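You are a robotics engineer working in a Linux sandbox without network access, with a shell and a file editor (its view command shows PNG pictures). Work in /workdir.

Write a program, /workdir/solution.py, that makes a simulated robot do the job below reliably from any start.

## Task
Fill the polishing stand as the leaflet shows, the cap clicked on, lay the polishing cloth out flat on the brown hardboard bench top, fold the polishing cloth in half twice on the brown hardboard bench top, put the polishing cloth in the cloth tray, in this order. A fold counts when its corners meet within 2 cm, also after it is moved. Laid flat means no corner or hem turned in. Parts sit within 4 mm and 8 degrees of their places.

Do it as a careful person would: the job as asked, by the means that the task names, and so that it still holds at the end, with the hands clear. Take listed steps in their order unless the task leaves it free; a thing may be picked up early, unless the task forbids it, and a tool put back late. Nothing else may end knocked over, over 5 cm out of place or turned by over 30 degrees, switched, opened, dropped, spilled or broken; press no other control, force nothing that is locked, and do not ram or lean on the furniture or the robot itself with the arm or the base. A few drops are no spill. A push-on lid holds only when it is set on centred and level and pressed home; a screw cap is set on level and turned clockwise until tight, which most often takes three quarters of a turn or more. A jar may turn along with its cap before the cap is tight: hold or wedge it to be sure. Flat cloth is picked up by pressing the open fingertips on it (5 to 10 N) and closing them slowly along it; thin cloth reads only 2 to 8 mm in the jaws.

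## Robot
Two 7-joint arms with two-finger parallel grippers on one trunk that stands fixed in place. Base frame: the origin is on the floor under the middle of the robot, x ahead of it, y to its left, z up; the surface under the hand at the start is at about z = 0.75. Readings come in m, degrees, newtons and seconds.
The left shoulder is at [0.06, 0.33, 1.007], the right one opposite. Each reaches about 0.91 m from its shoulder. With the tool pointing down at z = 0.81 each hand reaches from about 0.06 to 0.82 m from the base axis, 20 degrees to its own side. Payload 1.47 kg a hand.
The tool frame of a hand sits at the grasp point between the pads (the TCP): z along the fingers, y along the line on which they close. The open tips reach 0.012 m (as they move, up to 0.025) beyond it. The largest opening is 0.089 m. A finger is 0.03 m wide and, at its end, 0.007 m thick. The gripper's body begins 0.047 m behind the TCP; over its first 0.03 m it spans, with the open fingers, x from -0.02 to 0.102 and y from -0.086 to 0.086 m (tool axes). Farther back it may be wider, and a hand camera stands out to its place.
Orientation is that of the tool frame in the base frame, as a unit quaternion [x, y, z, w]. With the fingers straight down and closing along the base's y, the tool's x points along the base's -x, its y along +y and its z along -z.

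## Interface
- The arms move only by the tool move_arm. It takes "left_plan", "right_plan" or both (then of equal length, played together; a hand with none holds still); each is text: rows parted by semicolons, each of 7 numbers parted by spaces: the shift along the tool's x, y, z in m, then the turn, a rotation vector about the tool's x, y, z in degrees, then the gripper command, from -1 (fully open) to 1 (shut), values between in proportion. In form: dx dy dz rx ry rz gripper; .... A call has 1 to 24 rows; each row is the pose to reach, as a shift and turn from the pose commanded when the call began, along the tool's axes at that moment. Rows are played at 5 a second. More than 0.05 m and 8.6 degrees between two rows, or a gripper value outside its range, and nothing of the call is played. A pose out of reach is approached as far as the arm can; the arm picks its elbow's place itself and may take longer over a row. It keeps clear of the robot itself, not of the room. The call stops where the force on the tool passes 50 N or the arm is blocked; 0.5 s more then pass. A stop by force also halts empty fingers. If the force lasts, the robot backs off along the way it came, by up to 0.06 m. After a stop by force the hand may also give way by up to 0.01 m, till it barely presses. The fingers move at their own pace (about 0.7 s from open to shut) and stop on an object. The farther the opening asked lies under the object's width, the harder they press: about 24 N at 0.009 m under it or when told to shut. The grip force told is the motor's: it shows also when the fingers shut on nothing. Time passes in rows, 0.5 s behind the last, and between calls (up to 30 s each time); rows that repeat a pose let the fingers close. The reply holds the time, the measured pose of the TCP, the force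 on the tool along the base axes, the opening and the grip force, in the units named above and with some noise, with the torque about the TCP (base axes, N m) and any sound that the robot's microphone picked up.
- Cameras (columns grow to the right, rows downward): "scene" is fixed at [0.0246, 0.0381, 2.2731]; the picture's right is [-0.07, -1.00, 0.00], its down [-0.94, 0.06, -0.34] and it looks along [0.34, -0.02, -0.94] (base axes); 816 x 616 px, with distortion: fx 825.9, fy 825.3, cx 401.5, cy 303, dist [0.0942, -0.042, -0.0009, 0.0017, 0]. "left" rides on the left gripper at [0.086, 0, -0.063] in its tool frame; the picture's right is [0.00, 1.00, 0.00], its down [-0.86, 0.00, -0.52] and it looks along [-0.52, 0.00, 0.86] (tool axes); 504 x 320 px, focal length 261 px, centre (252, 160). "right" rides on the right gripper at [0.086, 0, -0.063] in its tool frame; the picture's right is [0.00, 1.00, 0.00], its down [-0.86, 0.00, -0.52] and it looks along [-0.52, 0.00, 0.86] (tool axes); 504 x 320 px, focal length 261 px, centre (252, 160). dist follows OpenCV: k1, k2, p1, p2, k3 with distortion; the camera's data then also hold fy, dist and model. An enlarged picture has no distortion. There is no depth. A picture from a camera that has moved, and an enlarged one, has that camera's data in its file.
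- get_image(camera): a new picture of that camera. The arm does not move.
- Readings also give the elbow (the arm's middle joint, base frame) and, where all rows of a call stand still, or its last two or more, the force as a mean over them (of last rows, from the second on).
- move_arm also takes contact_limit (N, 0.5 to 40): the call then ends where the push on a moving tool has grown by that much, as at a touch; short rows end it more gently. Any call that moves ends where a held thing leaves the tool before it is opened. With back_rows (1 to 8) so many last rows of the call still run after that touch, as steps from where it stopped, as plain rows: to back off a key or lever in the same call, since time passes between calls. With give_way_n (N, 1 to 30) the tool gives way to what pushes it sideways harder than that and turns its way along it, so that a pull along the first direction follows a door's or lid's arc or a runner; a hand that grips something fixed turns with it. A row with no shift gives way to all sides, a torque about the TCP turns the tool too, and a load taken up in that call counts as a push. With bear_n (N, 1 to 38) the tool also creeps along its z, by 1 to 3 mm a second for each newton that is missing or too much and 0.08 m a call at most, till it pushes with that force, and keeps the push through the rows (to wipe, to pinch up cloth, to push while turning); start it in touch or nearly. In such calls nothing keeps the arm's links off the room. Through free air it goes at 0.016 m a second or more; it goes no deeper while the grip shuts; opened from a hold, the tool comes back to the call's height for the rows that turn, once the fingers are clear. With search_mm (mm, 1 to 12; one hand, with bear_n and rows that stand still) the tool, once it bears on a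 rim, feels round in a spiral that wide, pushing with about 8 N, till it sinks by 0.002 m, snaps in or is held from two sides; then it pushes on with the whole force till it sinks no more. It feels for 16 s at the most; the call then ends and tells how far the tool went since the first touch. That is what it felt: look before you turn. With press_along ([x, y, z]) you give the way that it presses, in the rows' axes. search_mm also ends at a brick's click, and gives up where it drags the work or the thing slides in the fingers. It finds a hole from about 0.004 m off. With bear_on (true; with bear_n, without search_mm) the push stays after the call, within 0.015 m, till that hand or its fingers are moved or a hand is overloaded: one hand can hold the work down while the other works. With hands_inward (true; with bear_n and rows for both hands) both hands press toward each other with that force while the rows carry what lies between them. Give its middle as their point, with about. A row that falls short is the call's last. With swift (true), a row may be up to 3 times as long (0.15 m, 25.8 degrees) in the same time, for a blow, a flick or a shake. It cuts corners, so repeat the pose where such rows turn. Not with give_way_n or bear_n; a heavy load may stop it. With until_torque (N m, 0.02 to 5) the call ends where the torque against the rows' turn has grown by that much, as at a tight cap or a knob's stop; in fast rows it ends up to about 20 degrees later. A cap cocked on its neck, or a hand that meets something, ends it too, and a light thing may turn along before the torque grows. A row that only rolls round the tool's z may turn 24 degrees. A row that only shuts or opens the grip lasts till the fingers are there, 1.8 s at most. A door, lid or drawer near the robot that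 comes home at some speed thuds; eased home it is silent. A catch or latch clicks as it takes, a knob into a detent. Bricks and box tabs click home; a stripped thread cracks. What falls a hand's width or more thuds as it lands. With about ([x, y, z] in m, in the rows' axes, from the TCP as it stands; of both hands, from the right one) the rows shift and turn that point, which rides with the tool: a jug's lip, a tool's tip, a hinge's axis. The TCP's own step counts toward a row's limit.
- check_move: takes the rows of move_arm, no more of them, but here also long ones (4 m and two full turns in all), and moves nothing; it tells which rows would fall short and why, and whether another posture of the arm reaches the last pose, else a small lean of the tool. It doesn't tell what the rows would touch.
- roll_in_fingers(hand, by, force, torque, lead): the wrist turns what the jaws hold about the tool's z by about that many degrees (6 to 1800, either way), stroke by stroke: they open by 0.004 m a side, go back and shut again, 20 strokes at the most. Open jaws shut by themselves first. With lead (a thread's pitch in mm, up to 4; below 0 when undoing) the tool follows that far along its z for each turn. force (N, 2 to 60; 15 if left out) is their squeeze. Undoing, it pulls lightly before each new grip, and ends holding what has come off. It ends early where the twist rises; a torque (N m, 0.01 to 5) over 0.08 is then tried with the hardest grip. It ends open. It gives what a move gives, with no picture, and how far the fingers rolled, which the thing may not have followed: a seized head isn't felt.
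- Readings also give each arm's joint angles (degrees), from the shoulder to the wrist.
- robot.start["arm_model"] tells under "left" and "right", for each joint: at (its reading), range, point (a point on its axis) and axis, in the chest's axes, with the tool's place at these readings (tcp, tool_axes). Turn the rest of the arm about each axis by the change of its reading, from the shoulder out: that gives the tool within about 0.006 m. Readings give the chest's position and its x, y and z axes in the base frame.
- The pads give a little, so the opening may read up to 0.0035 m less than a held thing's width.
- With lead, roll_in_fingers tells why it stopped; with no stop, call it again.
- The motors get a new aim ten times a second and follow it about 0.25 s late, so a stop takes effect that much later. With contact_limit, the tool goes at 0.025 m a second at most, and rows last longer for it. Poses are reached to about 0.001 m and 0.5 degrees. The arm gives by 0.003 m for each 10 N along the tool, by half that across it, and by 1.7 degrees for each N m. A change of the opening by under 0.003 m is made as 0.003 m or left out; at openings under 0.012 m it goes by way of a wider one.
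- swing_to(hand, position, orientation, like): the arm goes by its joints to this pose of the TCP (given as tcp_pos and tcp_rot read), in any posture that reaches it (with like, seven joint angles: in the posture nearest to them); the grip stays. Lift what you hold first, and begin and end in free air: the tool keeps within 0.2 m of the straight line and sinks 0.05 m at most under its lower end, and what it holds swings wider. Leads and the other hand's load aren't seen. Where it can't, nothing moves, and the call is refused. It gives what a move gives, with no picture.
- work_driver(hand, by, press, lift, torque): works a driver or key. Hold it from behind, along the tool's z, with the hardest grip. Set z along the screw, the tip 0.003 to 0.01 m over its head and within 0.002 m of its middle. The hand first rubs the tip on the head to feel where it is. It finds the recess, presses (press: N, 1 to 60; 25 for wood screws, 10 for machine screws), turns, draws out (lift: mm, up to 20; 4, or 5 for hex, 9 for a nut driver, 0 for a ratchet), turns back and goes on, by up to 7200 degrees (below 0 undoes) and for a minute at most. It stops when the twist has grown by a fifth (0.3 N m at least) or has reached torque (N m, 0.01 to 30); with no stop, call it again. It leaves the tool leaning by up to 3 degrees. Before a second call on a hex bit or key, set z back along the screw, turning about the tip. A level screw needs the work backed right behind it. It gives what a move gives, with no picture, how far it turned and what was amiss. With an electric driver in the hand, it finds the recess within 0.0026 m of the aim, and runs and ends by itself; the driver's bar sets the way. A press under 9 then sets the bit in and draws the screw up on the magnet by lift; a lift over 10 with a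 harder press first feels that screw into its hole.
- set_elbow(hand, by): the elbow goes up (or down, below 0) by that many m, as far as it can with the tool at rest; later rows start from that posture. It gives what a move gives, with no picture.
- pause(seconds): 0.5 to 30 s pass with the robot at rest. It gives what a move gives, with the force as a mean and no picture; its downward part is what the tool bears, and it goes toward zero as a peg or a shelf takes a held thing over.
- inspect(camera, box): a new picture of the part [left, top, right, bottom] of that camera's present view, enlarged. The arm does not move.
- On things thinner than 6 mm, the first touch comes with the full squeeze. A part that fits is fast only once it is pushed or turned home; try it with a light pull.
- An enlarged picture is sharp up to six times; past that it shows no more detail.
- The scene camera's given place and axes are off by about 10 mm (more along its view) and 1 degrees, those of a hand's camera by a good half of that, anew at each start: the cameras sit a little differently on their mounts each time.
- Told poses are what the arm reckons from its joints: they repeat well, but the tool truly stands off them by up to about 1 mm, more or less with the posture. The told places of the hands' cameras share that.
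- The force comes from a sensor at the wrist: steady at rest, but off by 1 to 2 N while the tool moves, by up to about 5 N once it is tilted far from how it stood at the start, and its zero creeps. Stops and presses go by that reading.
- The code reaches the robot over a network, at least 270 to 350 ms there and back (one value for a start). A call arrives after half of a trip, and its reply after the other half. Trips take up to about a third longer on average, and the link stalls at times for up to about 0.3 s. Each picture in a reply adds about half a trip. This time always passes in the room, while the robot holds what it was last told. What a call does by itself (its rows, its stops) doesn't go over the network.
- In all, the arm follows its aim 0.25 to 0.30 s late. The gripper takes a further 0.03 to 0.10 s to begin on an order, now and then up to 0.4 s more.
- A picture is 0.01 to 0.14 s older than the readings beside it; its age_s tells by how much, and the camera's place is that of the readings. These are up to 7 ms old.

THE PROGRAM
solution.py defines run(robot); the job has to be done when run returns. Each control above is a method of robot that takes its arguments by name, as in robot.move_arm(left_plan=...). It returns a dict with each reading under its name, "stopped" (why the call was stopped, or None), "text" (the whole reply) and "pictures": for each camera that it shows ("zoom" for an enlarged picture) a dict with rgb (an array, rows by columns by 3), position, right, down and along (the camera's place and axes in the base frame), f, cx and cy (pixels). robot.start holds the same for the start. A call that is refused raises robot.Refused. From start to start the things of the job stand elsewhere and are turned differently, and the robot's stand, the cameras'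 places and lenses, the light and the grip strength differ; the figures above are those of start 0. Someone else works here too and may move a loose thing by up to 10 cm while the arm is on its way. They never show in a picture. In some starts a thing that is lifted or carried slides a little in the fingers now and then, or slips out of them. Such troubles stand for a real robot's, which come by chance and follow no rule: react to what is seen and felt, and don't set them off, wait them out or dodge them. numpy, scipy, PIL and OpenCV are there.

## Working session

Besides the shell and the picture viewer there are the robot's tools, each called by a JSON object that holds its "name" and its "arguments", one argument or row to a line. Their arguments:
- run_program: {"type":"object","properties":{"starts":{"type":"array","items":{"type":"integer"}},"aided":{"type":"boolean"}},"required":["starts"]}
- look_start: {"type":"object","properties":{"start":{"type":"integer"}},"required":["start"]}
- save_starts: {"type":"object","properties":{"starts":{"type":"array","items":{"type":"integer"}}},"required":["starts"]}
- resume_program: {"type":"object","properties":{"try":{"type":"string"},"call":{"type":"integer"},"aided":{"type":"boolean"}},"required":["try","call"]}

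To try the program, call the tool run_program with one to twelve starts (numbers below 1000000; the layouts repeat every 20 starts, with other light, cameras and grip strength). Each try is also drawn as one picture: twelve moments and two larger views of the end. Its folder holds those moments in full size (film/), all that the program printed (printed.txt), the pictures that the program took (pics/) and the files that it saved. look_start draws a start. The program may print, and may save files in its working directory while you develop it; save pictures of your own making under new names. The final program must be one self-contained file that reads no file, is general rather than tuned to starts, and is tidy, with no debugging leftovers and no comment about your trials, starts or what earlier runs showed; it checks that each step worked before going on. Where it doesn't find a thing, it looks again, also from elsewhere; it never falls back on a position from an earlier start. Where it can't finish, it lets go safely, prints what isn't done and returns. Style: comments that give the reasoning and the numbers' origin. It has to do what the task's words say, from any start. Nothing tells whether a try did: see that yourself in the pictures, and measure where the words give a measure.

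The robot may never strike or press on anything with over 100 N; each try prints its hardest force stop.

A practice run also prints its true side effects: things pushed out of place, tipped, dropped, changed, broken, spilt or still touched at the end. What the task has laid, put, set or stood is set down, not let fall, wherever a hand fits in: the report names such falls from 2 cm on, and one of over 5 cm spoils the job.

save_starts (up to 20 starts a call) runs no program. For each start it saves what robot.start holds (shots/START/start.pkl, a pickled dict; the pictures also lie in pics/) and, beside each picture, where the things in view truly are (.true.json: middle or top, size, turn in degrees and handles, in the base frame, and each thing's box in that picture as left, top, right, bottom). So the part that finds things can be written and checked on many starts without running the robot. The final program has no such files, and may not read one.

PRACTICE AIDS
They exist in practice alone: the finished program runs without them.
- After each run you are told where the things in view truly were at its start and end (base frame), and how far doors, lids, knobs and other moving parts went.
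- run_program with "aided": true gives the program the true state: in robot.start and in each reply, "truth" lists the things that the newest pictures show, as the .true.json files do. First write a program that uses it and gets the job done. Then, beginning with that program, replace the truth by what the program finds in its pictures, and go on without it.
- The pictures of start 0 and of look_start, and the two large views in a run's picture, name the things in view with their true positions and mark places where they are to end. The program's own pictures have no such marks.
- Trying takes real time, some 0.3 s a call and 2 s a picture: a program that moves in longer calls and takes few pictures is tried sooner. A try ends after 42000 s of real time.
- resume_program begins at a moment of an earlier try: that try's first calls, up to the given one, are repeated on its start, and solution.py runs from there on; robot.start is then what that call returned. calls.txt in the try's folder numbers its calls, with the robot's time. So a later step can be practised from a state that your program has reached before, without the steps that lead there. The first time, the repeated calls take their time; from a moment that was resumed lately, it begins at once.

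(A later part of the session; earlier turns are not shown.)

```bash
cd /workdir; cat src/20_camera.py src/30_shapes.py
```

```text
# ----------------------------------------------------------------------------
# Pictures
# ----------------------------------------------------------------------------


# The hand camera in the tool frame, from the robot's description: its place,
# and its right, down and along axes as columns.
CAMERA_PLACE = np.array([0.0865, 0.0, -0.0633])
CAMERA_AXES = np.array([[0.0, -0.856, -0.517], [1.0, 0.0, 0.0], [0.0, -0.517, 0.856]])


class View:
    """A hand camera's picture.

    `mount` corrects the camera's told pose: a shift in m and a rotation
    vector in radians, both along the camera's own axes. `bench` is the
    bench's colour as this camera showed it before, if known.
    """

    def __init__(self, picture, mount=np.zeros(6), opening=OPEN, bench=None):
        self.rgb = np.ascontiguousarray(picture["rgb"], np.uint8)
        self.f, self.centre = float(picture["f"]), np.array([picture["cx"], picture["cy"]], float)
        self.told_place = np.array(picture["position"], float)
        axes = np.array([picture["right"], picture["down"], picture["along"]], float).T
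        self.told_axes = Rotation.from_matrix(axes).as_matrix()
        R = Rotation.from_matrix(self.told_axes @ CAMERA_AXES.T).as_matrix()
        self.tool = frame(self.told_place - R @ CAMERA_PLACE, R)
        self.opening, self.masks = opening, {}
        self.bench = bench_colour(self.rgb, bench)
        self.correct(mount)

    @cached_property
    def tone(self):
        """Log ratios of red and of blue to green, and log green, each less the bench's.

        Measured against the bench they hardly change with exposure or colour cast.
        """
        rgb = cv2.GaussianBlur(self.rgb.astype(np.float32), (0, 0), 0.7)
        r, g, b = cv2.split(np.log((rgb + 6) / (self.bench + 6)))
        return np.dstack([r - g, b - g, g])

    def mask(self, colour):
        if colour not in self.masks:
            self.masks[colour] = self.classify(colour)
        return self.masks[colour]

    def classify(self, colour):
        """1.0 where the picture has this colour; the bounds lie between the things' measured tones."""
        r, b, g = cv2.split(self.tone)
        yellowness = -(r + b)
        # In full sun red and green clip, and yellow shows only as a lack of blue.
        lit = self.rgb[..., :2].min(axis=2).astype(np.float32)
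        pale = (lit > 240) * np.clip((lit - self.rgb[..., 2] - 12) / 30, 0, 1)
        rules = {
            "bench": lambda: (np.hypot(r - 0.03, b + 0.02) < 0.14) & (yellowness < 0.1) & (g > -0.9) & (g < 0.3),
            "brown": lambda: (r > 0.11 - 0.1 * np.minimum(g, 0)) & (b > -0.11 - 0.85 * r),
            "white": lambda: (r < -0.12) & (b > 0.02) & (b < 0.36) & (yellowness < 0.2) & (g > -0.3),
            "green": lambda: (r < -0.52) & (b < 0.08),
            "blue": lambda: (r < -0.5) & (b > 0.22) & (yellowness > 0.03),
            "navy": lambda: (b > 0.33) & (yellowness < 0.03),
            "yellow": lambda: np.maximum((yellowness > 0.33) & (r > np.interp(g, [-0.3, 0], [-0.3, -0.42])), pale),
            "wood": lambda: (yellowness > 0.1) & (yellowness < 0.36) & (b < 0.07),
            "grey": lambda: (r < -0.15) & (b > 0.12) & (np.abs(yellowness) < 0.15) & (g < 0.25),
        }
        return rules[colour]().astype(np.float32)

    @cached_property
    def clear(self):
        """1.0 where the hand's own fingers do not hide the scene."""
        clear = np.ones(self.rgb.shape[:2], np.float32)
        for low, high in finger_boxes(self.opening):
            self.fill(clear, moved(self.tool, box_corners(low, high)), 0.0)
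        return cv2.erode(clear, np.ones((5, 5), np.uint8))

    def without(self, things):
        """A copy in which all that these things cover counts as unseen."""
        view = copy.copy(self)
        view.clear = self.clear.copy()
        for thing in things:
            if np.all((moved(thing.T, thing.shape.points) - self.place) @ self.axes[:, 2] > 0.01):
                view.clear *= 1 - cv2.dilate(thing.shape.silhouette(self, thing.T), np.ones((3, 3), np.uint8))
        return view

    def fill(self, image, points, value):
        """Paint the convex outline of points in space."""
        pixels = np.clip(self.project(points), -5000, 5000)
        cv2.fillConvexPoly(image, cv2.convexHull(np.round(pixels * 8).astype(np.int32)), value, shift=3)
        return image

    def correct(self, mount):
        self.place = self.told_place + self.told_axes @ mount[:3]
        self.axes = self.told_axes @ Rotation.from_rotvec(mount[3:6]).as_matrix()

    def project(self, points):
        """Pixel indices of points; the told centre counts from the first pixel's corner."""
        local = (np.asarray(points, float) - self.place) @ self.axes
        return self.f * local[..., :2] / np.maximum(local[..., 2:], 1e-4) + self.centre - 0.5

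    def rays(self, pixels):
        flat = (np.asarray(pixels, float) + 0.5 - self.centre) / self.f
        return np.concatenate([flat, np.ones_like(flat[..., :1])], -1) @ self.axes.T

    def on_plane(self, pixels, z):
        rays = self.rays(pixels)
        return self.place + rays * ((z - self.place[2]) / np.minimum(rays[..., 2:], -1e-3))

    def sees(self, points, margin=2):
        """Which points are in the picture and not behind a finger."""
        uv = self.project(points)
        rows, columns = self.rgb.shape[:2]
        inside = ((uv[..., 0] >= margin) & (uv[..., 0] <= columns - 1 - margin)
                  & (uv[..., 1] >= margin) & (uv[..., 1] <= rows - 1 - margin))
        u, v = np.moveaxis(np.where(inside[..., None], uv, 0).round().astype(int), -1, 0)
        return inside & (self.clear[v, u] > 0)

    def sample(self, image, points):
        """Values of `image` where a 2-D array of points appears."""
        uv = self.project(points).astype(np.float32)
        return cv2.remap(image, uv[..., 0], uv[..., 1], cv2.INTER_LINEAR, borderMode=cv2.BORDER_CONSTANT)


class Chart:
    """A raster on a level plane: rows run along the base's x, columns along y."""

    def __init__(self, low, high, cell):
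        self.low, self.cell = np.array(low, float), cell
        self.shape = tuple(np.ceil((np.array(high) - self.low) / cell).astype(int) + 1)

    def points(self, z):
        i, j = np.indices(self.shape)
        return np.stack([self.low[0] + i * self.cell, self.low[1] + j * self.cell, np.full(self.shape, z)], -1)

    def place(self, pixels):
        """Base x, y of OpenCV's (column, row) pairs."""
        return self.low + np.asarray(pixels, float)[..., ::-1] * self.cell

    def pixel(self, xy):
        return ((np.asarray(xy, float)[..., :2] - self.low) / self.cell)[..., ::-1]

    def lookup(self, image, xy):
        index = self.pixel(xy)[..., ::-1]
        return ndimage.map_coordinates(image, np.moveaxis(index, -1, 0), order=1, mode="nearest")


def camera_pose(place, yaw, pitch=CAMERA_LEAN):
    """The tool pose that puts the hand's camera at `place`."""
    R = tool(yaw, pitch)
    return np.asarray(place, float) - R @ CAMERA_PLACE, R


def aimed_pose(target, yaw, pitch, distance):
    """The tool pose from which the hand's camera looks straight at `target`."""
    return camera_pose(target - distance * tool(yaw, pitch) @ CAMERA_AXES[:, 2], yaw, pitch)


def bench_colour(image, known=None):
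    """The bench's colour in a picture: the commonest reddish brown, or the one like `known`."""
    rgb = image[::4, ::4].reshape(-1, 3).astype(np.float32) + 1
    red, blue = np.log(rgb[:, 0] / rgb[:, 1]), np.log(rgb[:, 2] / rgb[:, 1])
    brown = (red > 0.15) & (red < 0.6) & (blue > -0.5) & (blue < 0.0) & (rgb[:, 1] > 45)
    if known is not None:
        # The wood and the cloth are yellower than the bench at any exposure.
        brown &= np.abs(red + blue - math.log(known[0] * known[2] / known[1] ** 2)) < 0.07
    if brown.sum() < 100:
        return np.array([175.0, 125.0, 100.0], np.float32) if known is None else known
    for _ in range(3):
        near = np.hypot(red - np.median(red[brown]), blue - np.median(blue[brown])) < 0.12
        brown = brown & near if (brown & near).any() else brown
    return np.median(rgb[brown], axis=0)


def bench_grain(view, chart, z):
    """The bench's mottling laid out on the chart, and where it is to be trusted."""
    tone = view.tone
    plain = cv2.erode(view.mask("bench"), np.ones((5, 5), np.uint8))
    points = chart.points(z)
    weight = (view.sample(plain, points) > 0.99).astype(np.float32)
    grey = view.sample(np.ascontiguousarray(tone[..., 2] + 0.3 * (tone[..., 0] + tone[..., 1])), points)

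    def smooth(sigma):
        return (cv2.GaussianBlur(grey * weight, (0, 0), sigma)
                / np.maximum(cv2.GaussianBlur(weight, (0, 0), sigma), 1e-3))

    # Shadows move with the arm. Their edges are far stronger than the grain.
    grain = smooth(1.0) - smooth(4.0)
    strong = np.abs(grain) > 5 * np.median(np.abs(grain[weight > 0])) + 0.01 if weight.any() else weight > 0
    weight *= 1 - cv2.dilate(strong.astype(np.uint8), np.ones((7, 7), np.uint8))
    return grain * weight, weight


def grain_matches(views, z, reach):
    """Pixels of pairs of views that show the same spot of the bench."""
    middle = np.mean([v.on_plane(v.centre, z)[:2] for v in views], axis=0)
    chart = Chart(middle - 0.3, middle + 0.3, 0.0015)
    grains = [bench_grain(v, chart, z) for v in views]
    half, matches = 18, []
    grid = range(half + reach, min(chart.shape) - half - reach, 26)
    for a in range(len(views)):
        for b in range(a + 1, len(views)):
            spots = []
            for i in grid:
                for j in grid:
                    patch = np.s_[i - half:i + half + 1, j - half:j + half + 1]
                    if min(grains[a][1][patch].mean(), grains[b][1][patch].mean()) < 0.8:
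                        continue
                    around = grains[b][0][i - half - reach:i + half + reach + 1, j - half - reach:j + half + reach + 1]
                    score = cv2.matchTemplate(around, grains[a][0][patch], cv2.TM_CCOEFF_NORMED)
                    _, best, _, (x, y) = cv2.minMaxLoc(score)
                    if best > 0.5 and 0 < x < 2 * reach and 0 < y < 2 * reach:
                        spots.append([[j, i], [j + x - reach + peak_shift(*score[y, x - 1:x + 2]),
                                               i + y - reach + peak_shift(*score[y - 1:y + 2, x])]])
            if spots:
                xy = chart.place(spots)
                points = np.dstack([xy, np.full(xy.shape[:2], z)])
                matches.append((a, b, views[a].project(points[:, 0]), views[b].project(points[:, 1])))
    return matches


def peak_shift(before, best, after):
    """Where a parabola through three samples peaks, from the middle one."""
    return 0.5 * (before - after) / min(before - 2 * best + after, -1e-9)


def fit_mount(views, z):
    """The camera's error of mounting and the bench's height, from views turned every way.

    With the right figures, all views put a spot of the bench at one place.
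    Returns them with the number of matches that agree within a millimetre.
    """
    x, agreed = np.zeros(7), 0
    # What the robot's description allows for: shift, turn, and the bench's height.
    expected = np.r_[[0.005] * 3, [0.01] * 3, 0.01]

    def misfit(x, matches):
        for v in views:
            v.correct(x)
        return np.concatenate([(views[a].on_plane(p, z + x[6]) - views[b].on_plane(q, z + x[6]))[:, :2]
                               for a, b, p, q in matches])

    for reach, scale in ((14, 0.002), (4, 0.0006)):
        matches = grain_matches(views, z + x[6], reach)
        if not matches:
            break
        x = optimize.least_squares(lambda x: np.r_[misfit(x, matches).ravel() / scale, x / expected],
                                   x, loss="cauchy", x_scale=expected).x
        agreed = int((np.linalg.norm(misfit(x, matches), axis=1) < 0.001).sum())
    return x[:6], z + x[6], agreed


def polyline(corners, spacing, closed=True):
    """Points along straight edges, clear of the corners, and their directions."""
    corners = np.asarray(corners, float)
    points, tangents = [], []
    for a, b in zip(corners, np.roll(corners, -1, axis=0) if closed else corners[1:]):
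        count = max(1, round(np.linalg.norm(b - a) / spacing))
        points.append(a + np.outer((np.arange(count) + 0.5) / count, b - a))
        tangents.append(np.tile(unit(b - a), (count, 1)))
    return np.concatenate(points), np.concatenate(tangents)


def circle(xy, radius, z, count=24):
    angle = np.arange(count) * 2 * np.pi / count
    return np.c_[xy[0] + radius * np.cos(angle), xy[1] + radius * np.sin(angle), np.full(count, z)]


def rectangle(xy, half_x, half_y, z):
    return np.array([[xy[0] + a * half_x, xy[1] + b * half_y, z] for a, b in ((-1, -1), (1, -1), (1, 1), (-1, 1))])


def join(edges):
    return tuple(np.concatenate(column) for column in zip(*edges))


def find_edges(view, points, tangents, reach):
    """The strongest step of colour within `reach` m across each point of a model's edge.

    Returns where it lies, the direction across it, and its strength.
    """
    pixels = view.project(points)
    along = view.project(points + 1e-4 * tangents) - pixels
    across = along[:, ::-1] * [1, -1] / np.maximum(np.linalg.norm(along, axis=1, keepdims=True), 1e-9)
    span = max(2.0, reach * view.f / np.median((points - view.place) @ view.axes[:, 2]))
    steps = np.arange(-math.ceil(2 * span) - 3, math.ceil(2 * span) + 4) / 2
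    uv = (pixels[:, None] + steps[None, :, None] * across[:, None]).astype(np.float32)
    image = cv2.GaussianBlur(view.rgb.astype(np.float32), (0, 0), 0.7)
    profile = cv2.remap(image, uv[..., 0], uv[..., 1], cv2.INTER_LINEAR, borderMode=cv2.BORDER_REPLICATE)
    slope, steps = np.linalg.norm(profile[:, 4:] - profile[:, :-4], axis=2), steps[2:-2]
    peak = (slope[:, 1:-1] >= slope[:, :-2]) & (slope[:, 1:-1] > slope[:, 2:])
    merit = peak * np.sqrt(slope[:, 1:-1]) * np.exp(-0.5 * (steps[1:-1] / span) ** 2)
    row, k = np.arange(len(points)), merit.argmax(axis=1) + 1
    before, best, after = slope[row, k - 1], slope[row, k], slope[row, k + 1]
    offset = steps[k] + 0.25 * (before - after) / np.minimum(before - 2 * best + after, -1e-6)
    strength = np.where(peak[row, k - 1], best, 0.0)
    return pixels + np.where(strength > 0, offset, 0.0)[:, None] * across, across, strength
# ----------------------------------------------------------------------------
# The rigid things, and how they are found
# ----------------------------------------------------------------------------


class Shape:
    """A thing's model about the middle of its foot.

    solids: convex point clouds whose outlines are looked for. marks: level
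    outlines on top of it. symmetry: the turn in degrees that changes nothing.
    """

    def __init__(self, name, colour, solids, marks, symmetry):
        self.name, self.colour, self.solids, self.marks, self.symmetry = name, colour, solids, marks, symmetry
        self.points = np.concatenate(solids)
        self.height = self.points[:, 2].max()
        self.width = 2 * self.points[:, 1].max()

    @cached_property
    def cloud(self):
        """Points about 4 mm apart on the thing's surface, to keep the hand clear of."""
        clouds = [self.points]
        for solid in self.solids:
            steps = [np.linspace(low, high, math.ceil((high - low) / 0.004) + 1)
                     for low, high in zip(solid.min(axis=0), solid.max(axis=0))]
            grid = np.stack(np.meshgrid(*steps), -1).reshape(-1, 3)
            faces = spatial.ConvexHull(solid).equations
            depth = -(grid @ faces[:, :3].T + faces[:, 3]).max(axis=1)
            clouds.append(grid[(depth > -0.001) & (depth < 0.002)])
        return np.concatenate(clouds)

    def edges(self, view, T):
        """Points and directions, in the thing's own frame, of the edges that the view shows."""
        spacing = max(0.003, self.width / 40)
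        hulls = [cv2.convexHull(view.project(moved(T, s)).astype(np.float32), returnPoints=False)[:, 0]
                 for s in self.solids]
        outlines = [view.project(moved(T, s[hull])).astype(np.float32) for s, hull in zip(self.solids, hulls)]
        edges = []
        for k, (solid, hull) in enumerate(zip(self.solids, hulls)):
            points, tangents = polyline(solid[hull], spacing)
            keep = [all(cv2.pointPolygonTest(other, (float(u), float(v)), True) < -1
                        for j, other in enumerate(outlines) if j != k)
                    for u, v in view.project(moved(T, points))]
            edges.append((points[keep], tangents[keep]))
        eye = moved(np.linalg.inv(T), view.place)
        edges += [polyline(mark, spacing) for mark in self.marks if eye[2] > mark[0, 2] + 0.01]
        points, tangents = join(edges)
        seen = view.sees(moved(T, points))
        return points[seen], tangents[seen]

    def silhouette(self, view, T):
        image = np.zeros(view.rgb.shape[:2], np.float32)
        for solid in self.solids:
            view.fill(image, moved(T, solid), 1.0)
        return image


class Thing:
    """A shape and where it was last seen."""

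    def __init__(self, shape, T):
        self.shape, self.T = shape, T

    @property
    def middle(self):
        return moved(self.T, [0, 0, self.shape.height / 2])

    @property
    def cloud(self):
        return moved(self.T, self.shape.cloud)


def lathe(*profile, xy=(0.0, 0.0)):
    """A round solid from pairs of radius and height."""
    return np.concatenate([circle(xy, radius, z) for radius, z in profile])


def bar(colour):
    return Shape(colour + " bar", colour, [box_corners([-0.0123, -0.0123, 0.0], [0.0123, 0.0123, 0.06])],
                 [rectangle([0, 0], 0.0121, 0.0121, 0.06)], 90)


# Sizes in m, triangulated from calibrated hand camera pictures.
BARS = [bar(colour) for colour in ("brown", "white", "green", "blue")]     # the leaflet's order
WHEEL = Shape("felt wheel", "white", [lathe((0.0152, 0.0), (0.017, 0.002), (0.017, 0.018), (0.0152, 0.02))],
              [circle([0, 0], 0.004, 0.02, 12)], 0)
BOTTLE = Shape("bottle", "navy", [lathe((0.0195, 0.002), (0.0195, 0.063), (0.017, 0.070), (0.011, 0.077)),
                                  lathe((0.0087, 0.078), (0.0087, 0.091))], [], 0)
CAP = Shape("cap", "yellow", [lathe((0.012, 0.0), (0.012, 0.017))], [], 0)

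# The stand's own frame has the pockets behind (+x), the ring on the right (-y).
PLATE_TOP, BLOCK_TOP, RING_TOP, PEG_TOP = 0.008, 0.030, 0.032, 0.038
POCKETS = [(0.032, y) for y in (0.090, 0.048, 0.006, -0.036)]               # in the order of BARS
PEGS = [(-0.034, y) for y in (0.081, 0.027, -0.027, -0.081)]
RING = (0.030, -0.084)
STAND = Shape("stand", "wood",
              [box_corners([-0.0595, -0.1145, 0.002], [0.0595, 0.1145, 0.0075]),
               box_corners([0.011, -0.057, PLATE_TOP], [0.053, 0.111, BLOCK_TOP]),
               lathe((0.0245, PLATE_TOP), (0.0245, RING_TOP), xy=RING)],
              [rectangle([0.032, 0.027], 0.021, 0.084, BLOCK_TOP), circle(RING, 0.0245, RING_TOP)]
              + [rectangle(xy, 0.0145, 0.0145, BLOCK_TOP) for xy in POCKETS]
              + [circle(xy, 0.0026, PEG_TOP - 0.001, 12) for xy in PEGS], 360)
TRAY_FLOOR = 0.004
TRAY = Shape("tray", "grey", [box_corners([-0.115, -0.115, 0.003], [0.115, 0.115, 0.03])], [], 90)


def fit_pose(shape, T, views, slack, reaches=(0.004, 0.002, 0.001), axes=None):
    """Refine a thing's pose until its model's edges lie on the pictures'.

    `slack` tells how far it may shift (m) along and turn (radians) about each
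    of `axes`, the base's by default. Returns the pose and the share of the
    model's edge that is found where it should be.
    """
    slack = np.asarray(slack, float)
    free = slack > 0
    axes = np.eye(3) if axes is None else axes
    pivot = moved(T, [0, 0, shape.height / 2])

    def pose(x):
        step = np.zeros(6)
        step[free] = x * slack[free]
        R = Rotation.from_rotvec(axes @ step[3:]).as_matrix()
        return frame(pivot + axes @ step[:3] - R @ pivot, R) @ T

    def misfit(x, found):
        now = pose(x)
        return np.concatenate([((view.project(moved(now, points)) - pixels) * across).sum(axis=1)
                               for view, points, pixels, across, _ in found])

    x = np.zeros(free.sum())
    for reach in reaches:
        found, now = [], pose(x)
        for view in views:
            points, tangents = shape.edges(view, now)
            if len(points) > 5:
                found.append((view, points, *find_edges(view, moved(now, points), tangents @ now[:3, :3].T, reach)))
        if not found:
            return T, 0.0
        # Steps of colour under 12 grey levels are grain; from 36 on they count in full.
        weight = np.clip((np.concatenate([entry[4] for entry in found]) - 12) / 24, 0, 1)
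        pixel = np.mean([view.f / np.linalg.norm(view.place - pivot) for view, *_ in found])
        scale = max(0.6, 0.4 * reach * pixel)
        for _ in range(4):
            error = misfit(x, found)
            J = np.array([(misfit(x + 1e-3 * e, found) - error) / 1e-3 for e in np.eye(len(x))]).T
            w = weight / (scale ** 2 + error ** 2)
            x = x - np.linalg.solve(J.T @ (J * w[:, None]) + np.eye(len(x)), J.T @ (w * error) + x)
    return pose(x), float(np.mean(weight * (np.abs(misfit(x, found)) < max(1.0, 0.0008 * pixel))))


ON_BENCH = (0.01, 0.01, 0, 0, 0, 0.3)       # slack of a thing that rests on a level top


def colour_match(shape, T, views):
    """How much of the thing's outline has its colour, less how much of the strip round it has."""
    inside, around = [], []
    for view in views:
        body, mask = shape.silhouette(view, T), view.mask(shape.colour)
        core = cv2.erode(body, np.ones((3, 3), np.uint8)) * view.clear > 0
        strip = (cv2.dilate(body, np.ones((11, 11), np.uint8)) - cv2.dilate(body, np.ones((5, 5), np.uint8)))
        if core.sum() > 0.5 * body.sum() > 10:
            inside.append(mask[core].mean())
            around.append(mask[strip > 0].mean())
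    return float(np.mean(inside) - np.mean(around)) if inside else 0.0


def votes(views, colour, chart, z):
    """For each cell at height z, the share of the views that show the colour there."""
    points = chart.points(z)
    seen = sum(view.sample(view.clear, points) for view in views)
    return sum(view.sample(view.mask(colour) * view.clear, points) for view in views) / np.maximum(seen, 1.5)


def peaks(score, chart, least, apart, count):
    """The best places of a chart, at least `apart` from each other."""
    score, places = score.copy(), []
    while len(places) < count and score.max() > least:
        i, j = np.unravel_index(score.argmax(), score.shape)
        places.append(chart.place([j, i]))
        cv2.circle(score, (int(j), int(i)), round(apart / chart.cell), -1.0, -1)
    return places


def disc_mean(image, chart, outer, inner=0.0):
    n = math.ceil(outer / chart.cell)
    radius = np.hypot(*np.mgrid[-n:n + 1, -n:n + 1]) * chart.cell
    kernel = ((radius <= outer) & (radius >= inner)).astype(np.float32)
    return cv2.filter2D(image, -1, kernel / kernel.sum())


def best_pose(shape, guesses, views, slack=ON_BENCH, reaches=(0.004, 0.002, 0.001), axes=None):
    """The best fit from several first guesses, rated by edges and colour alike."""
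    fits = [fit_pose(shape, T, views, slack, reaches, axes) for T in guesses]
    T, edges = max(fits, key=lambda fit: fit[1])
    return T, math.sqrt(edges * max(colour_match(shape, T, views), 0.0))


def nearest_views(views, point, count=3):
    showing = [view for view in views if view.sees(np.asarray(point), 12)]
    return sorted(showing, key=lambda view: np.linalg.norm(view.place - point))[:count]


def find_standing(shape, views, chart, z, within, count):
    """Poses and ratings of upright parts: columns of the colour with none round their tops."""
    top = min(shape.height - 0.003, 0.06)
    levels = [votes(views, shape.colour, chart, z + h) for h in (0.35 * top, top)]
    radius = shape.width / 2
    score = (disc_mean(np.minimum(*levels), chart, 0.8 * radius)
             - disc_mean(levels[1], chart, 1.4 * radius + 0.008, 1.4 * radius + 0.002))
    found = []
    for xy in peaks(score * within, chart, 0.15, shape.width, count):
        yaws = range(0, shape.symmetry, 22) if shape.symmetry else [0]
        found.append(best_pose(shape, [frame(at(xy, z), turn(UP, yaw)) for yaw in yaws],
                               nearest_views(views, at(xy, z + top))))
    return found


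def find_fixture(shape, views, chart, z, within):
    """Pose and rating of the stand or the tray: a rectangle of its colour on the bench."""
    colour = votes(views, shape.colour, chart, z + 0.015) * within
    half = shape.points[:, :2].max(axis=0)
    n = math.ceil((np.linalg.norm(half) + 0.02) / chart.cell)
    offsets = np.stack(np.mgrid[-n:n + 1, -n:n + 1], -1) * chart.cell
    options = []
    for yaw in range(0, min(shape.symmetry, 180), 5):
        beyond = (np.abs(offsets @ turn(UP, yaw)[:2, :2]) - half).max(axis=-1)
        inside, around = beyond < 0, (beyond > 0.004) & (beyond < 0.02)
        score = cv2.filter2D(colour, -1, (inside / inside.sum() - 0.5 * around / around.sum()).astype(np.float32),
                             borderType=cv2.BORDER_CONSTANT)
        options.append((score.max(), yaw, peaks(score, chart, -1.0, 0.1, 1)[0]))
    _, yaw, xy = max(options, key=lambda option: option[0])
    guesses = [frame(at(xy, z), turn(UP, yaw + flip)) for flip in ((0, 180) if shape.symmetry > 180 else (0,))]
    return best_pose(shape, guesses, nearest_views(views, at(xy, z), 4), reaches=(0.01, 0.005, 0.002, 0.001))
```

```bash
cd /workdir; cat src/40_kit.py src/50_outline.py
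```

```text
# ----------------------------------------------------------------------------
# Filling the stand
# ----------------------------------------------------------------------------

BENCH_HEIGHT = 0.75     # "about", says the description; calibration refines it
# Camera x, y, yaw and pitch for looking over the left arm's side of the bench. The
# yaws are spread widely, which is what shows up an error in the camera's mounting.
SURVEY = [(0.42, 0.10, -60, 25), (0.50, 0.20, -95, 10), (0.56, 0.20, -15, 38), (0.47, 0.38, 0, 27),
          (0.54, 0.58, 25, 38), (0.50, 0.62, 95, 10), (0.40, 0.70, 65, 28)]
SURVEY_HEIGHT = 0.42    # keeps the whole hand above the leaflet, which is 0.265 m tall
HOVER = 0.15            # the TCP over the bench when looking at a part: the tips clear the capped bottle
# Height of the fingertips over a part's foot: low on the part, yet clear of the
# pocket's or the ring's rim when it is set down.
GRIP_HEIGHT = {**dict.fromkeys(BARS, 0.030), WHEEL: 0.004, BOTTLE: 0.033, CAP: 0.004}
CAP_SEAT = 0.0775       # the cap's foot over the bottle's when it is home
# How far a part goes down from the first touch of its seat.
DEPTH = {**dict.fromkeys(BARS, BLOCK_TOP - PLATE_TOP), WHEEL: PEG_TOP - PLATE_TOP,
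         BOTTLE: RING_TOP - PLATE_TOP, CAP: BOTTLE.height - CAP_SEAT}
LEAFLET = list(zip(BARS, POCKETS)) + [(WHEEL, xy) for xy in PEGS] + [(BOTTLE, RING), (CAP, RING)]
RELEASE = 0.009         # how much wider than a part the fingers open to let it go


class Kit:
    """The stand and its parts as last seen, and the work on them."""

    def __init__(self, rig):
        self.rig, self.arm = rig, rig.left
        self.z = BENCH_HEIGHT
        self.chart = Chart([0.15, -0.15], [0.95, 0.95], 0.002)
        self.stand, self.top = None, None
        self.loose, self.placed = [], []
        self.cloth = np.zeros((0, 3))
        self.wanted = list(LEAFLET)

    # Looking

    def view_from(self, poses):
        views = []
        for p, R in poses:
            self.rig.travel(self.arm, p, R, OPEN, self.z + HOVER + 0.01)
            views.append(self.rig.look(self.arm))
        return views

    def overview(self, turned=0):
        return self.view_from([camera_pose([x, y, self.z + SURVEY_HEIGHT], yaw + turned, pitch)
                               for x, y, yaw, pitch in SURVEY])

    def calibrate(self, views):
        mount, z, agreed = fit_mount(views, BENCH_HEIGHT)
        log("calibrate", mount, z, agreed)  #D
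        if agreed >= 30:
            self.arm.mount, self.z = mount, z
        for view in views:
            view.correct(self.arm.mount)

    def find_stand(self, views):
        T, rating = find_fixture(STAND, [view.without(self.placed) for view in views], self.chart, self.z, 1.0)
        log("stand", T[:3, 3], heading(T[:, 0]), rating)  #D
        if rating < 0.3:
            raise Trouble("the stand was not found")
        if self.stand is None:
            self.stand = Thing(STAND, T)
        self.move_stand(T)

    def move_stand(self, T):
        for thing in self.placed:
            thing.T = T @ np.linalg.inv(self.stand.T) @ thing.T
        self.stand.T = T

    def close_views(self):
        middle = self.stand.T[:3, 3] + [-0.01, 0, 0.02]
        return self.view_from([aimed_pose(middle, *how) for how in ((90, 0, 0.25), (0, 35, 0.25), (-90, 0, 0.25))])

    def begin(self):
        """Calibrate the camera, measure the stand closely and find the parts."""
        self.rig.swing(self.arm, *camera_pose([*SURVEY[0][:2], self.z + SURVEY_HEIGHT], *SURVEY[0][2:]))
        views = self.overview()
        self.calibrate(views)
        self.find_stand(views)
        views += self.close_views()
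        self.calibrate(views)
        self.find_stand(views)
        # Parts are looked for on the bench only, and not among the leaflet's drawings.
        bench = cv2.morphologyEx((votes(views, "bench", self.chart, self.z) > 0.6).astype(np.uint8),
                                 cv2.MORPH_OPEN, np.ones((9, 9), np.uint8))
        self.top = cv2.fillConvexPoly(np.zeros_like(bench), cv2.convexHull(cv2.findNonZero(bench)), 1)
        x, y = np.moveaxis(self.chart.points(0)[..., :2] - self.stand.T[:2, 3], -1, 0)
        self.top[(x > 0.13) & (np.abs(y + 0.04) < 0.24)] = 0
        self.find_parts(views)

    def find_parts(self, views):
        """List the parts that are still loose; where two explain one spot, the better fit wins."""
        shapes = [shape for shape, _ in self.wanted]
        within = cv2.fillConvexPoly(self.top.copy(), self.chart.pixel(moved(
            self.stand.T, rectangle([0, 0], 0.065, 0.12, 0))).round().astype(np.int32), 0)
        found = [(rating, Thing(shape, T)) for shape in dict.fromkeys(shapes)
                 for T, rating in find_standing(shape, views, self.chart, self.z, within, 10 if shape is CAP else 7)]
        self.loose = []
        for rating, thing in sorted(found, key=lambda entry: -entry[0]):
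            overlaps = any(np.linalg.norm((thing.middle - other.middle)[:2])
                           < 0.4 * (thing.shape.width + other.shape.width) for other in self.loose)
            surplus = sum(other.shape is thing.shape for other in self.loose) >= shapes.count(thing.shape)
            if rating > 0.2 and not (overlaps or surplus):
                self.loose.append(thing)
                log("  found", thing.shape.name, thing.T[:2, 3], "%.2f" % rating)  #D
        # The cloth is an obstacle too: what looks yellow from most sides, level by level.
        levels = []
        for height in np.arange(0.002, 0.08, 0.006):
            yellow = (votes(views, "yellow", self.chart, self.z + height) > 0.7) * within
            yellow = cv2.morphologyEx(yellow, cv2.MORPH_OPEN, np.ones((3, 3), np.uint8))
            levels.append(self.chart.points(self.z + height + 0.003)[::2, ::2][yellow[::2, ::2] > 0])
        self.cloth = np.concatenate(levels)
        for thing in self.loose:
            if thing.shape in (CAP, WHEEL):
                self.cloth = self.cloth[np.linalg.norm((self.cloth - thing.middle)[:, :2], axis=1)
                                        > thing.shape.width / 2 + 0.003]

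    def obstacles(self, near, *without):
        """Points within 0.25 m of a place on all that the hand must not touch."""
        # The leaflet stands at least 0.08 m behind the stand's middle and leans back 1 in 2.
        y, z = np.mgrid[-0.32:0.26:0.02, 0:0.27:0.01].reshape(2, -1)
        leaflet = self.stand.T[:3, 3] + np.c_[0.08 + z / 2, y, z]
        things = [thing.cloud for thing in [self.stand] + self.loose + self.placed if thing not in without]
        points = np.concatenate(things + [self.cloth, leaflet])
        return points if near is None else points[np.linalg.norm((points - near)[:, :2], axis=1) < 0.25]

    def screened(self, view, thing):
        """The view without the parts that stand before the thing."""
        distance = np.linalg.norm(thing.middle - view.place)
        return view.without([other for other in self.loose + self.placed if other is not thing
                             and np.linalg.norm(other.middle - view.place) < distance])

    def refit(self, thing, views, slack=ON_BENCH):
        """Fit the thing anew near where it was; returns how sure that is."""
        guesses = [thing.T @ frame([x, y, 0]) for x, y in ((0, 0), (0.004, 0), (-0.004, 0), (0, 0.004), (0, -0.004))]
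        if thing.shape.symmetry:
            guesses += [thing.T @ frame([0, 0, 0], turn(UP, yaw)) for yaw in (-20, 20)]
        slack = np.array(slack) * [1, 1, 1, 1, 1, bool(thing.shape.symmetry)]
        T, rating = best_pose(thing.shape, guesses, [self.screened(view, thing) for view in views], slack)
        log("  refit", thing.shape.name, "%.2f" % rating, T[:3, 3], (T[:3, 3] - thing.T[:3, 3]) * 1000)  #D
        if rating > 0.4:
            thing.T = T
        return rating

    # Picking up

    def best_grasp(self, thing):
        """The tool's pose in an upright part's frame, and the opening, that leave the most room.

        The plain grasp is square and central. Leaning, shifting aside or gripping
        higher cost a little, and are taken where reach or neighbours call for them.
        """
        shape, points = thing.shape, self.obstacles(thing.middle, thing)
        options = []
        for yaw, pitch in itertools.product(range(0, 360, shape.symmetry or 15), (0, 15, -15, 30)):
            R = tool(yaw, pitch)
            tip = UP * (GRIP_HEIGHT[shape] + 0.01 + 0.016 * abs(math.sin(math.radians(pitch)))) + 0.01 * R[:, 2]
            for shift, rise, play in itertools.product((0, 0.007, -0.007), (0, 0.012) if shape.height > 0.05 else (0,),
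                                                       (0.020, 0.012)):
                cost = 2e-4 * abs(pitch) + 0.4 * abs(shift) + 0.2 * rise - 0.15 * play
                grasp = frame(tip - tip_reach(shape.width) * R[:, 2] + at(direction(yaw) * shift, rise), R)
                T = thing.T @ grasp
                options.append((cost + 2e-5 * abs(self.arm.twist(T[:3, 3], T[:3, :3])), grasp, shape.width + play))
        best, chosen = -1.0, None
        for cost, grasp, opening in sorted(options, key=lambda option: option[0]):
            if 0.012 - cost <= best:
                break
            p, R = (thing.T @ grasp)[:3, 3], (thing.T @ grasp)[:3, :3]
            room = clearance(hand_boxes(opening) + finger_boxes(shape.width)[:4], p, R, points)
            if min(room, 0.012) - cost > best and self.arm.reaches(p, R) and self.arm.reaches(at(p, self.z + HOVER), R):
                best, chosen = min(room, 0.012) - cost, (grasp, opening)
        if chosen is None:
            raise Trouble("the %s is out of reach" % shape.name)
        log("  grasp merit %.4f" % best, chosen[0][:3, 3] * 1000, chosen[0][:3, 2], chosen[1])  #D
        return chosen

    def hover(self, thing):
        """Look at a part from above its grasp, and from the sides if in doubt; False if it is not there."""
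        views = []
        grasp, opening = self.best_grasp(thing)
        T = thing.T @ grasp
        p = at(T[:3, 3], self.z + HOVER)
        for aside in (0, 70, -70):
            R = turn(UP, aside) @ T[:3, :3]
            if self.arm.reaches(p, R):
                self.rig.travel(self.arm, p, R, max(opening, 0.055), p[2])
                views.append(self.rig.look(self.arm))
                rating = self.refit(thing, views)
                if rating > 0.65 or rating < 0.1:
                    break
        return bool(views) and rating > 0.4

    def take(self, thing, grasp, opening, slack=ON_BENCH):
        """Go down over a part and grip it; returns its pose in the tool frame, or None."""
        rig, arm, shape = self.rig, self.arm, thing.shape
        T = thing.T @ grasp
        p, R = T[:3, 3], T[:3, :3]
        rig.travel(arm, at(p, self.z + HOVER), R, opening, self.z + HOVER)
        # With the fingertips 12 mm over it, a last look: it may have been moved meanwhile.
        over = thing.cloud[:, 2].max() + 0.012 - lowest(finger_boxes(opening), p, R)
        stop = rig.go(arm, p + UP * over, R, step=0.01)
        if not stop and self.refit(thing, [rig.look(arm)], slack) > 0.3:
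            T = thing.T @ grasp
            p, R = T[:3, 3], T[:3, :3]
            rig.follow({arm: [(at(p, arm.p[2]), R, None), (p, R, None)]}, 0.005, contact_limit=4)
            log("  down", (arm.p - p) * 1000)  #D
            if arm.p[2] < p[2] + 0.003:
                rig.set_grip(arm, 0.0, 2)
                log("  held %.4f" % arm.width, arm.force)  #D
                if self.holds(shape):
                    # The pads centre the part between them and turn a bar square to themselves.
                    hold = np.linalg.inv(arm.pose) @ thing.T
                    hold = frame([0, -moved(hold, [0, 0, shape.height / 2])[1], 0]) @ hold
                    hold[:3, :3] = grasp[:3, :3].T
                    return hold
                rig.set_grip(arm, opening)
        rig.go(arm, at(arm.p, self.z + HOVER), step=0.02)
        return None

    def holds(self, shape):
        return abs(self.arm.width + 0.0005 - shape.width) < 0.004

    # Setting down

    def seat(self, shape, xy):
        """The pose in which a part is to end."""
        if shape is CAP:
            return self.placed[-1].T @ frame([0, 0, CAP_SEAT])
        return self.stand.T @ frame(at(xy, PLATE_TOP))

    def best_release(self, thing, seat, hold):
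        """The turn of the part in its seat that leaves the opened hand the most room."""
        shape = thing.shape
        points = self.obstacles(seat[:3, 3], thing, *(self.placed[-1:] if shape is CAP else []))
        points = points[points[:, 2] > seat[2, 3] + 0.001]
        options = []
        for yaw in range(0, 360, shape.symmetry or 15):
            spin = frame([0, 0, 0], turn(UP, yaw))
            T = seat @ spin @ np.linalg.inv(hold)
            p, R = T[:3, 3], T[:3, :3]
            if self.arm.reaches(p, R) and self.arm.reaches(p + 0.05 * UP, R):
                room = clearance(hand_boxes(shape.width + RELEASE), p, R, points)
                options.append((min(room, 0.006) - 1e-5 * abs(self.arm.twist(p, R)), spin))
        if not options:
            raise Trouble("the place for the %s is out of reach" % shape.name)
        log("  release %.4f" % max(option[0] for option in options))  #D
        return max(options, key=lambda option: option[0])[1]

    def carry(self, thing, hold, p, R):
        """Bring the held part to a pose, no higher over things than need be; False if it is lost."""
        arm, points = self.arm, self.obstacles(None, thing)
        held = moved(hold, thing.shape.points)
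        boxes = hand_boxes(thing.shape.width) + [(held.min(axis=0), held.max(axis=0))]
        way = [(arm.p, arm.R)] + arm.route(p, R, 0.015)
        heights = []
        for place, axes in way:
            z = self.z + 0.012 - lowest(boxes, at(place, 0.0), axes)
            while z < self.z + 0.2 and clearance(boxes, at(place, z), axes, points) < 0.009:
                z += 0.004
            heights.append(z)
        heights[0], heights[-1] = max(heights[0], arm.p[2] + 0.012), max(heights[-1], p[2])
        # The arm follows late and cuts corners, so it rises two rows early, and by ramps.
        heights = ndimage.maximum_filter1d(heights, 5)
        steps = np.arange(len(way))
        heights = (heights - 0.012 * np.abs(steps - steps[:, None])).max(axis=1)
        rows = [(at(place, z), axes, None) for (place, axes), z in zip(way, heights)]
        for _ in range(3):
            stop = self.rig.follow({arm: rows[:1] + rows + [(p, R, None)]}, 0.02)
            log("  carried", stop, arm.width, arm.p)  #D
            if not stop or not self.holds(thing.shape):
                break
            rows = rows[int(np.argmin([np.linalg.norm((row[0] - arm.p)[:2]) for row in rows])):]
        return self.holds(thing.shape) and np.linalg.norm(arm.p - p) < 0.01

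    def measure_hold(self, shape, hold, view, slack):
        """Where a picture shows the part in the fingers; `slack` is in the tool's axes."""
        guesses = [view.tool @ frame([0, 0, slid]) @ hold for slid in ((0, 0.004, 0.008) if slack[2] else (0,))]
        T, rating = best_pose(shape, guesses, [view], slack, axes=view.tool[:3, :3])
        seen = np.linalg.inv(view.tool) @ T
        log("  hold %.2f" % rating, (moved(seen, [0, 0, 0]) - hold[:3, 3]) * 1000, rotvec(seen[:3, :3] @ hold[:3, :3].T)[1])  #D
        return seen if rating > 0.4 else hold

    def put(self, thing, hold, xy):
        """Carry the held part to its place and set it in; False if it is not there after that."""
        rig, arm, shape = self.rig, self.arm, thing.shape
        # One picture cannot tell a shift across the pads from one along them. While the
        # part stands on the bench only the first is open; later only sliding down is.
        hold = self.measure_hold(shape, hold, rig.look(arm), (0.002, 0.0005, 0, 0, 0, 0))
        spin = self.best_release(thing, self.seat(shape, xy), hold)

        def pose(over):
            T = frame(UP * over) @ self.seat(shape, xy) @ spin @ np.linalg.inv(hold)
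            return T[:3, 3], T[:3, :3]

        self.loose.remove(thing)
        if not self.carry(thing, hold, *pose(DEPTH[shape] + 0.014)):
            return False
        for search in (4, 7, 10):
            view = rig.look(arm)
            hold = self.measure_hold(shape, hold, view, (0.0001, 0.0005, 0.003, 0, 0.01, 0))
            thing.T = view.tool @ hold
            self.sight_seat(view.without([thing]), shape)
            rig.go(arm, *pose(DEPTH[shape] + 0.005), step=0.01)
            rig.go(arm, *pose(-0.005), step=0.003, contact_limit=4)
            log("  inserted over %.4f" % (arm.p[2] - pose(0)[0][2]), arm.force)  #D
            if arm.p[2] - pose(0)[0][2] > 0.005 and self.holds(shape):
                # It stands on the rim: feel round for the way in. The cap needs up to 35 N.
                rig.play({arm: [(arm.p, arm.R, arm.grip)] * 3}, bear_n=36 if shape is CAP else 8, search_mm=search,
                         press_along=[float(x) for x in -arm.R[2]])
                log("  searched", rig.reply["stopped"], rig.reply.get("heard"), (arm.p - pose(0)[0]) * 1000, arm.force)  #D
            if not self.holds(shape) or arm.p[2] - pose(0)[0][2] < 0.005:
                break
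            rig.go(arm, *pose(DEPTH[shape] + 0.014), step=0.01)
        else:
            self.set_aside(thing, hold)
            return False
        rig.set_grip(arm, shape.width + RELEASE)
        rig.go(arm, at(arm.p, max(self.z + HOVER, arm.p[2] + 0.04)), step=0.015)
        thing.T = self.seat(shape, xy) @ spin
        if self.refit(thing, [rig.look(arm)], (0.002, 0.002, 0.001, 0, 0, 0.1)) < 0.3:
            return False
        self.placed.append(thing)
        return True

    def sight_seat(self, view, shape):
        """Measure the stand again, as feeling for a seat may have pushed it; for the cap, the bottle."""
        base = self.placed[-1] if shape is CAP else self.stand
        view = view.without([thing for thing in self.placed if thing is not base and shape is not CAP])
        guesses = [frame([x, y, 0]) @ base.T for x, y in ((0, 0), (0.004, 0), (-0.004, 0), (0, 0.004), (0, -0.004))]
        T, rating = best_pose(base.shape, guesses, [view], (0.002, 0.002, 0, 0, 0, 0.01), (0.003, 0.0015, 0.001))
        log("  base %.2f" % rating, (T[:3, 3] - base.T[:3, 3]) * 1000, heading(T[:, 0]))  #D
        if rating > 0.3 and shape is CAP:
            base.T = T
        elif rating > 0.3:
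            self.move_stand(T)

    def set_aside(self, thing, hold):
        raise Trouble("the %s does not go in" % thing.shape.name)

    def press_cap(self):
        rig, arm, cap = self.rig, self.arm, self.placed[-1]
        top = moved(cap.T, [0, 0, CAP.height]) + UP * tip_reach(0)
        rig.go(arm, at(top, arm.p[2]), tool(heading(arm.R[:, 0])), 0.0)
        rig.go(arm, top + UP * 0.014, step=0.008)
        stop = rig.go(arm, top - UP * 0.006, step=0.002, contact_limit=3)
        log("  cap touch", arm.p[2] - tip_reach(0) - self.z, arm.force)  #D
        for force in (15, 36, 5):
            stop = rig.play({arm: [(arm.p, arm.R, 0.0)] * 6}, bear_n=force)
            log("  cap press", force, stop, arm.p[2] - tip_reach(0) - self.z, arm.force, rig.reply.get("heard"))  #D
        rig.go(arm, arm.p + UP * 0.04, step=0.015)

    def fill(self):
        self.begin()
        while self.wanted:
            shape, xy = self.wanted[0]
            for attempt in range(3):
                log("==", shape.name, attempt, self.rig.reply["clock"])  #D
                self.rig.unwind(self.arm)
                thing = next((thing for thing in self.loose if thing.shape is shape), None)
                if thing and self.hover(thing):
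                    hold = self.take(thing, *self.best_grasp(thing))
                    if hold is not None and self.put(thing, hold, xy):
                        break
                self.rig.go(self.arm, at(self.arm.p, self.z + HOVER), step=0.02)
                self.find_parts(self.overview(15 * (attempt % 3 - 1)))
            else:
                log("GAVE UP", shape.name)  #D
                if shape is BOTTLE or shape is CAP:
                    return
            self.wanted.pop(0)
        self.press_cap()
# ----------------------------------------------------------------------------
# The cloth as the cameras see it
# ----------------------------------------------------------------------------

SIDE = 0.30             # of the square cloth, m
THICKNESS = 0.002


class Corner:
    """A pointed place of the outline.

    `before` and `after` are the directions of the two edges away from it, going
    anticlockwise; `flaw` tells how unlike a true corner of the cloth it is.
    """

    def __init__(self, xy, before, after, flaw):
        self.xy, self.before, self.after, self.flaw = xy, before, after, flaw
        self.inward = unit(before + after)


class Outline:
    """The cloth's footprint: what all views agree to be yellow at the bench's level."""

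    def __init__(self, views, chart, z):
        self.chart = chart
        points = chart.points(z + THICKNESS)
        seen = sum(view.sample(view.clear, points) for view in views)
        other = sum(view.sample((1 - view.mask("yellow")) * view.clear, points) for view in views)
        yellow = ((seen > 0.9) & (other < 0.5 * np.maximum(1, seen - 1))).astype(np.uint8)
        yellow = cv2.morphologyEx(yellow, cv2.MORPH_CLOSE, np.ones((3, 3), np.uint8))
        contours, _ = cv2.findContours(yellow, cv2.RETR_EXTERNAL, cv2.CHAIN_APPROX_NONE)
        contour = max(contours, key=cv2.contourArea, default=np.zeros((1, 1, 2), np.int32))
        self.area = cv2.contourArea(contour) * chart.cell ** 2
        self.mask = cv2.drawContours(np.zeros_like(yellow), [contour], -1, 1, -1)
        self.points = chart.place(contour[:, 0])
        if cv2.contourArea(self.points.astype(np.float32), True) < 0:
            self.points = self.points[::-1]
        self.middle = chart.low + np.array(ndimage.center_of_mass(self.mask)) * chart.cell

    @cached_property
    def corners(self):
        """The places where two straight edges meet at about a right angle, anticlockwise."""
        way = np.r_[0, np.cumsum(np.linalg.norm(np.diff(self.points, axis=0), axis=1))]
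        points = np.array([np.interp(np.arange(0, way[-1], 0.002), way, axis) for axis in self.points.T]).T
        found = []
        for k in range(len(points)):
            sides = [points[(k + sense * np.arange(3, 19)) % len(points)] for sense in (-1, 1)]
            lines = [np.linalg.svd(side - side.mean(axis=0))[2][0] for side in sides]
            before, after = [line * np.sign(line @ (side[-1] - side[0])) for line, side in zip(lines, sides)]
            angle = wrap(heading(before) - heading(after))
            if not 20 < angle < 140:
                found.append(Corner(points[k], before, after, 99.0))
                continue
            s = np.linalg.solve(np.c_[before, -after], sides[1].mean(axis=0) - sides[0].mean(axis=0))[0]
            xy = sides[0].mean(axis=0) + s * before
            bent = sum(np.std((side - xy) @ [-line[1], line[0]]) for side, line in zip(sides, lines))
            blunt = np.linalg.norm(xy - points[k])
            found.append(Corner(xy if blunt < 0.005 else points[k], before, after,
                                abs(angle - 88) / 25 + bent / 0.002 + blunt / 0.004))
        flaws = np.array([corner.flaw for corner in found])
        least = ndimage.minimum_filter1d(flaws, 21, mode="wrap")
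        return [corner for corner, best in zip(found, least) if corner.flaw == best < 99]

    @cached_property
    def box(self):
        """The corners of the least rectangle round the outline."""
        return cv2.boxPoints(cv2.minAreaRect((1000 * self.points).astype(np.float32))).astype(float) / 1000

    def axes(self, near):
        """Middle of that rectangle, its axis nearest to a direction, and its size along and across that."""
        u, v = sorted((self.box[1] - self.box[0], self.box[2] - self.box[1]), key=lambda e: -abs(unit(e) @ near))
        return self.box.mean(axis=0), unit(u) * np.sign(u @ near), np.linalg.norm(u), np.linalg.norm(v)
```

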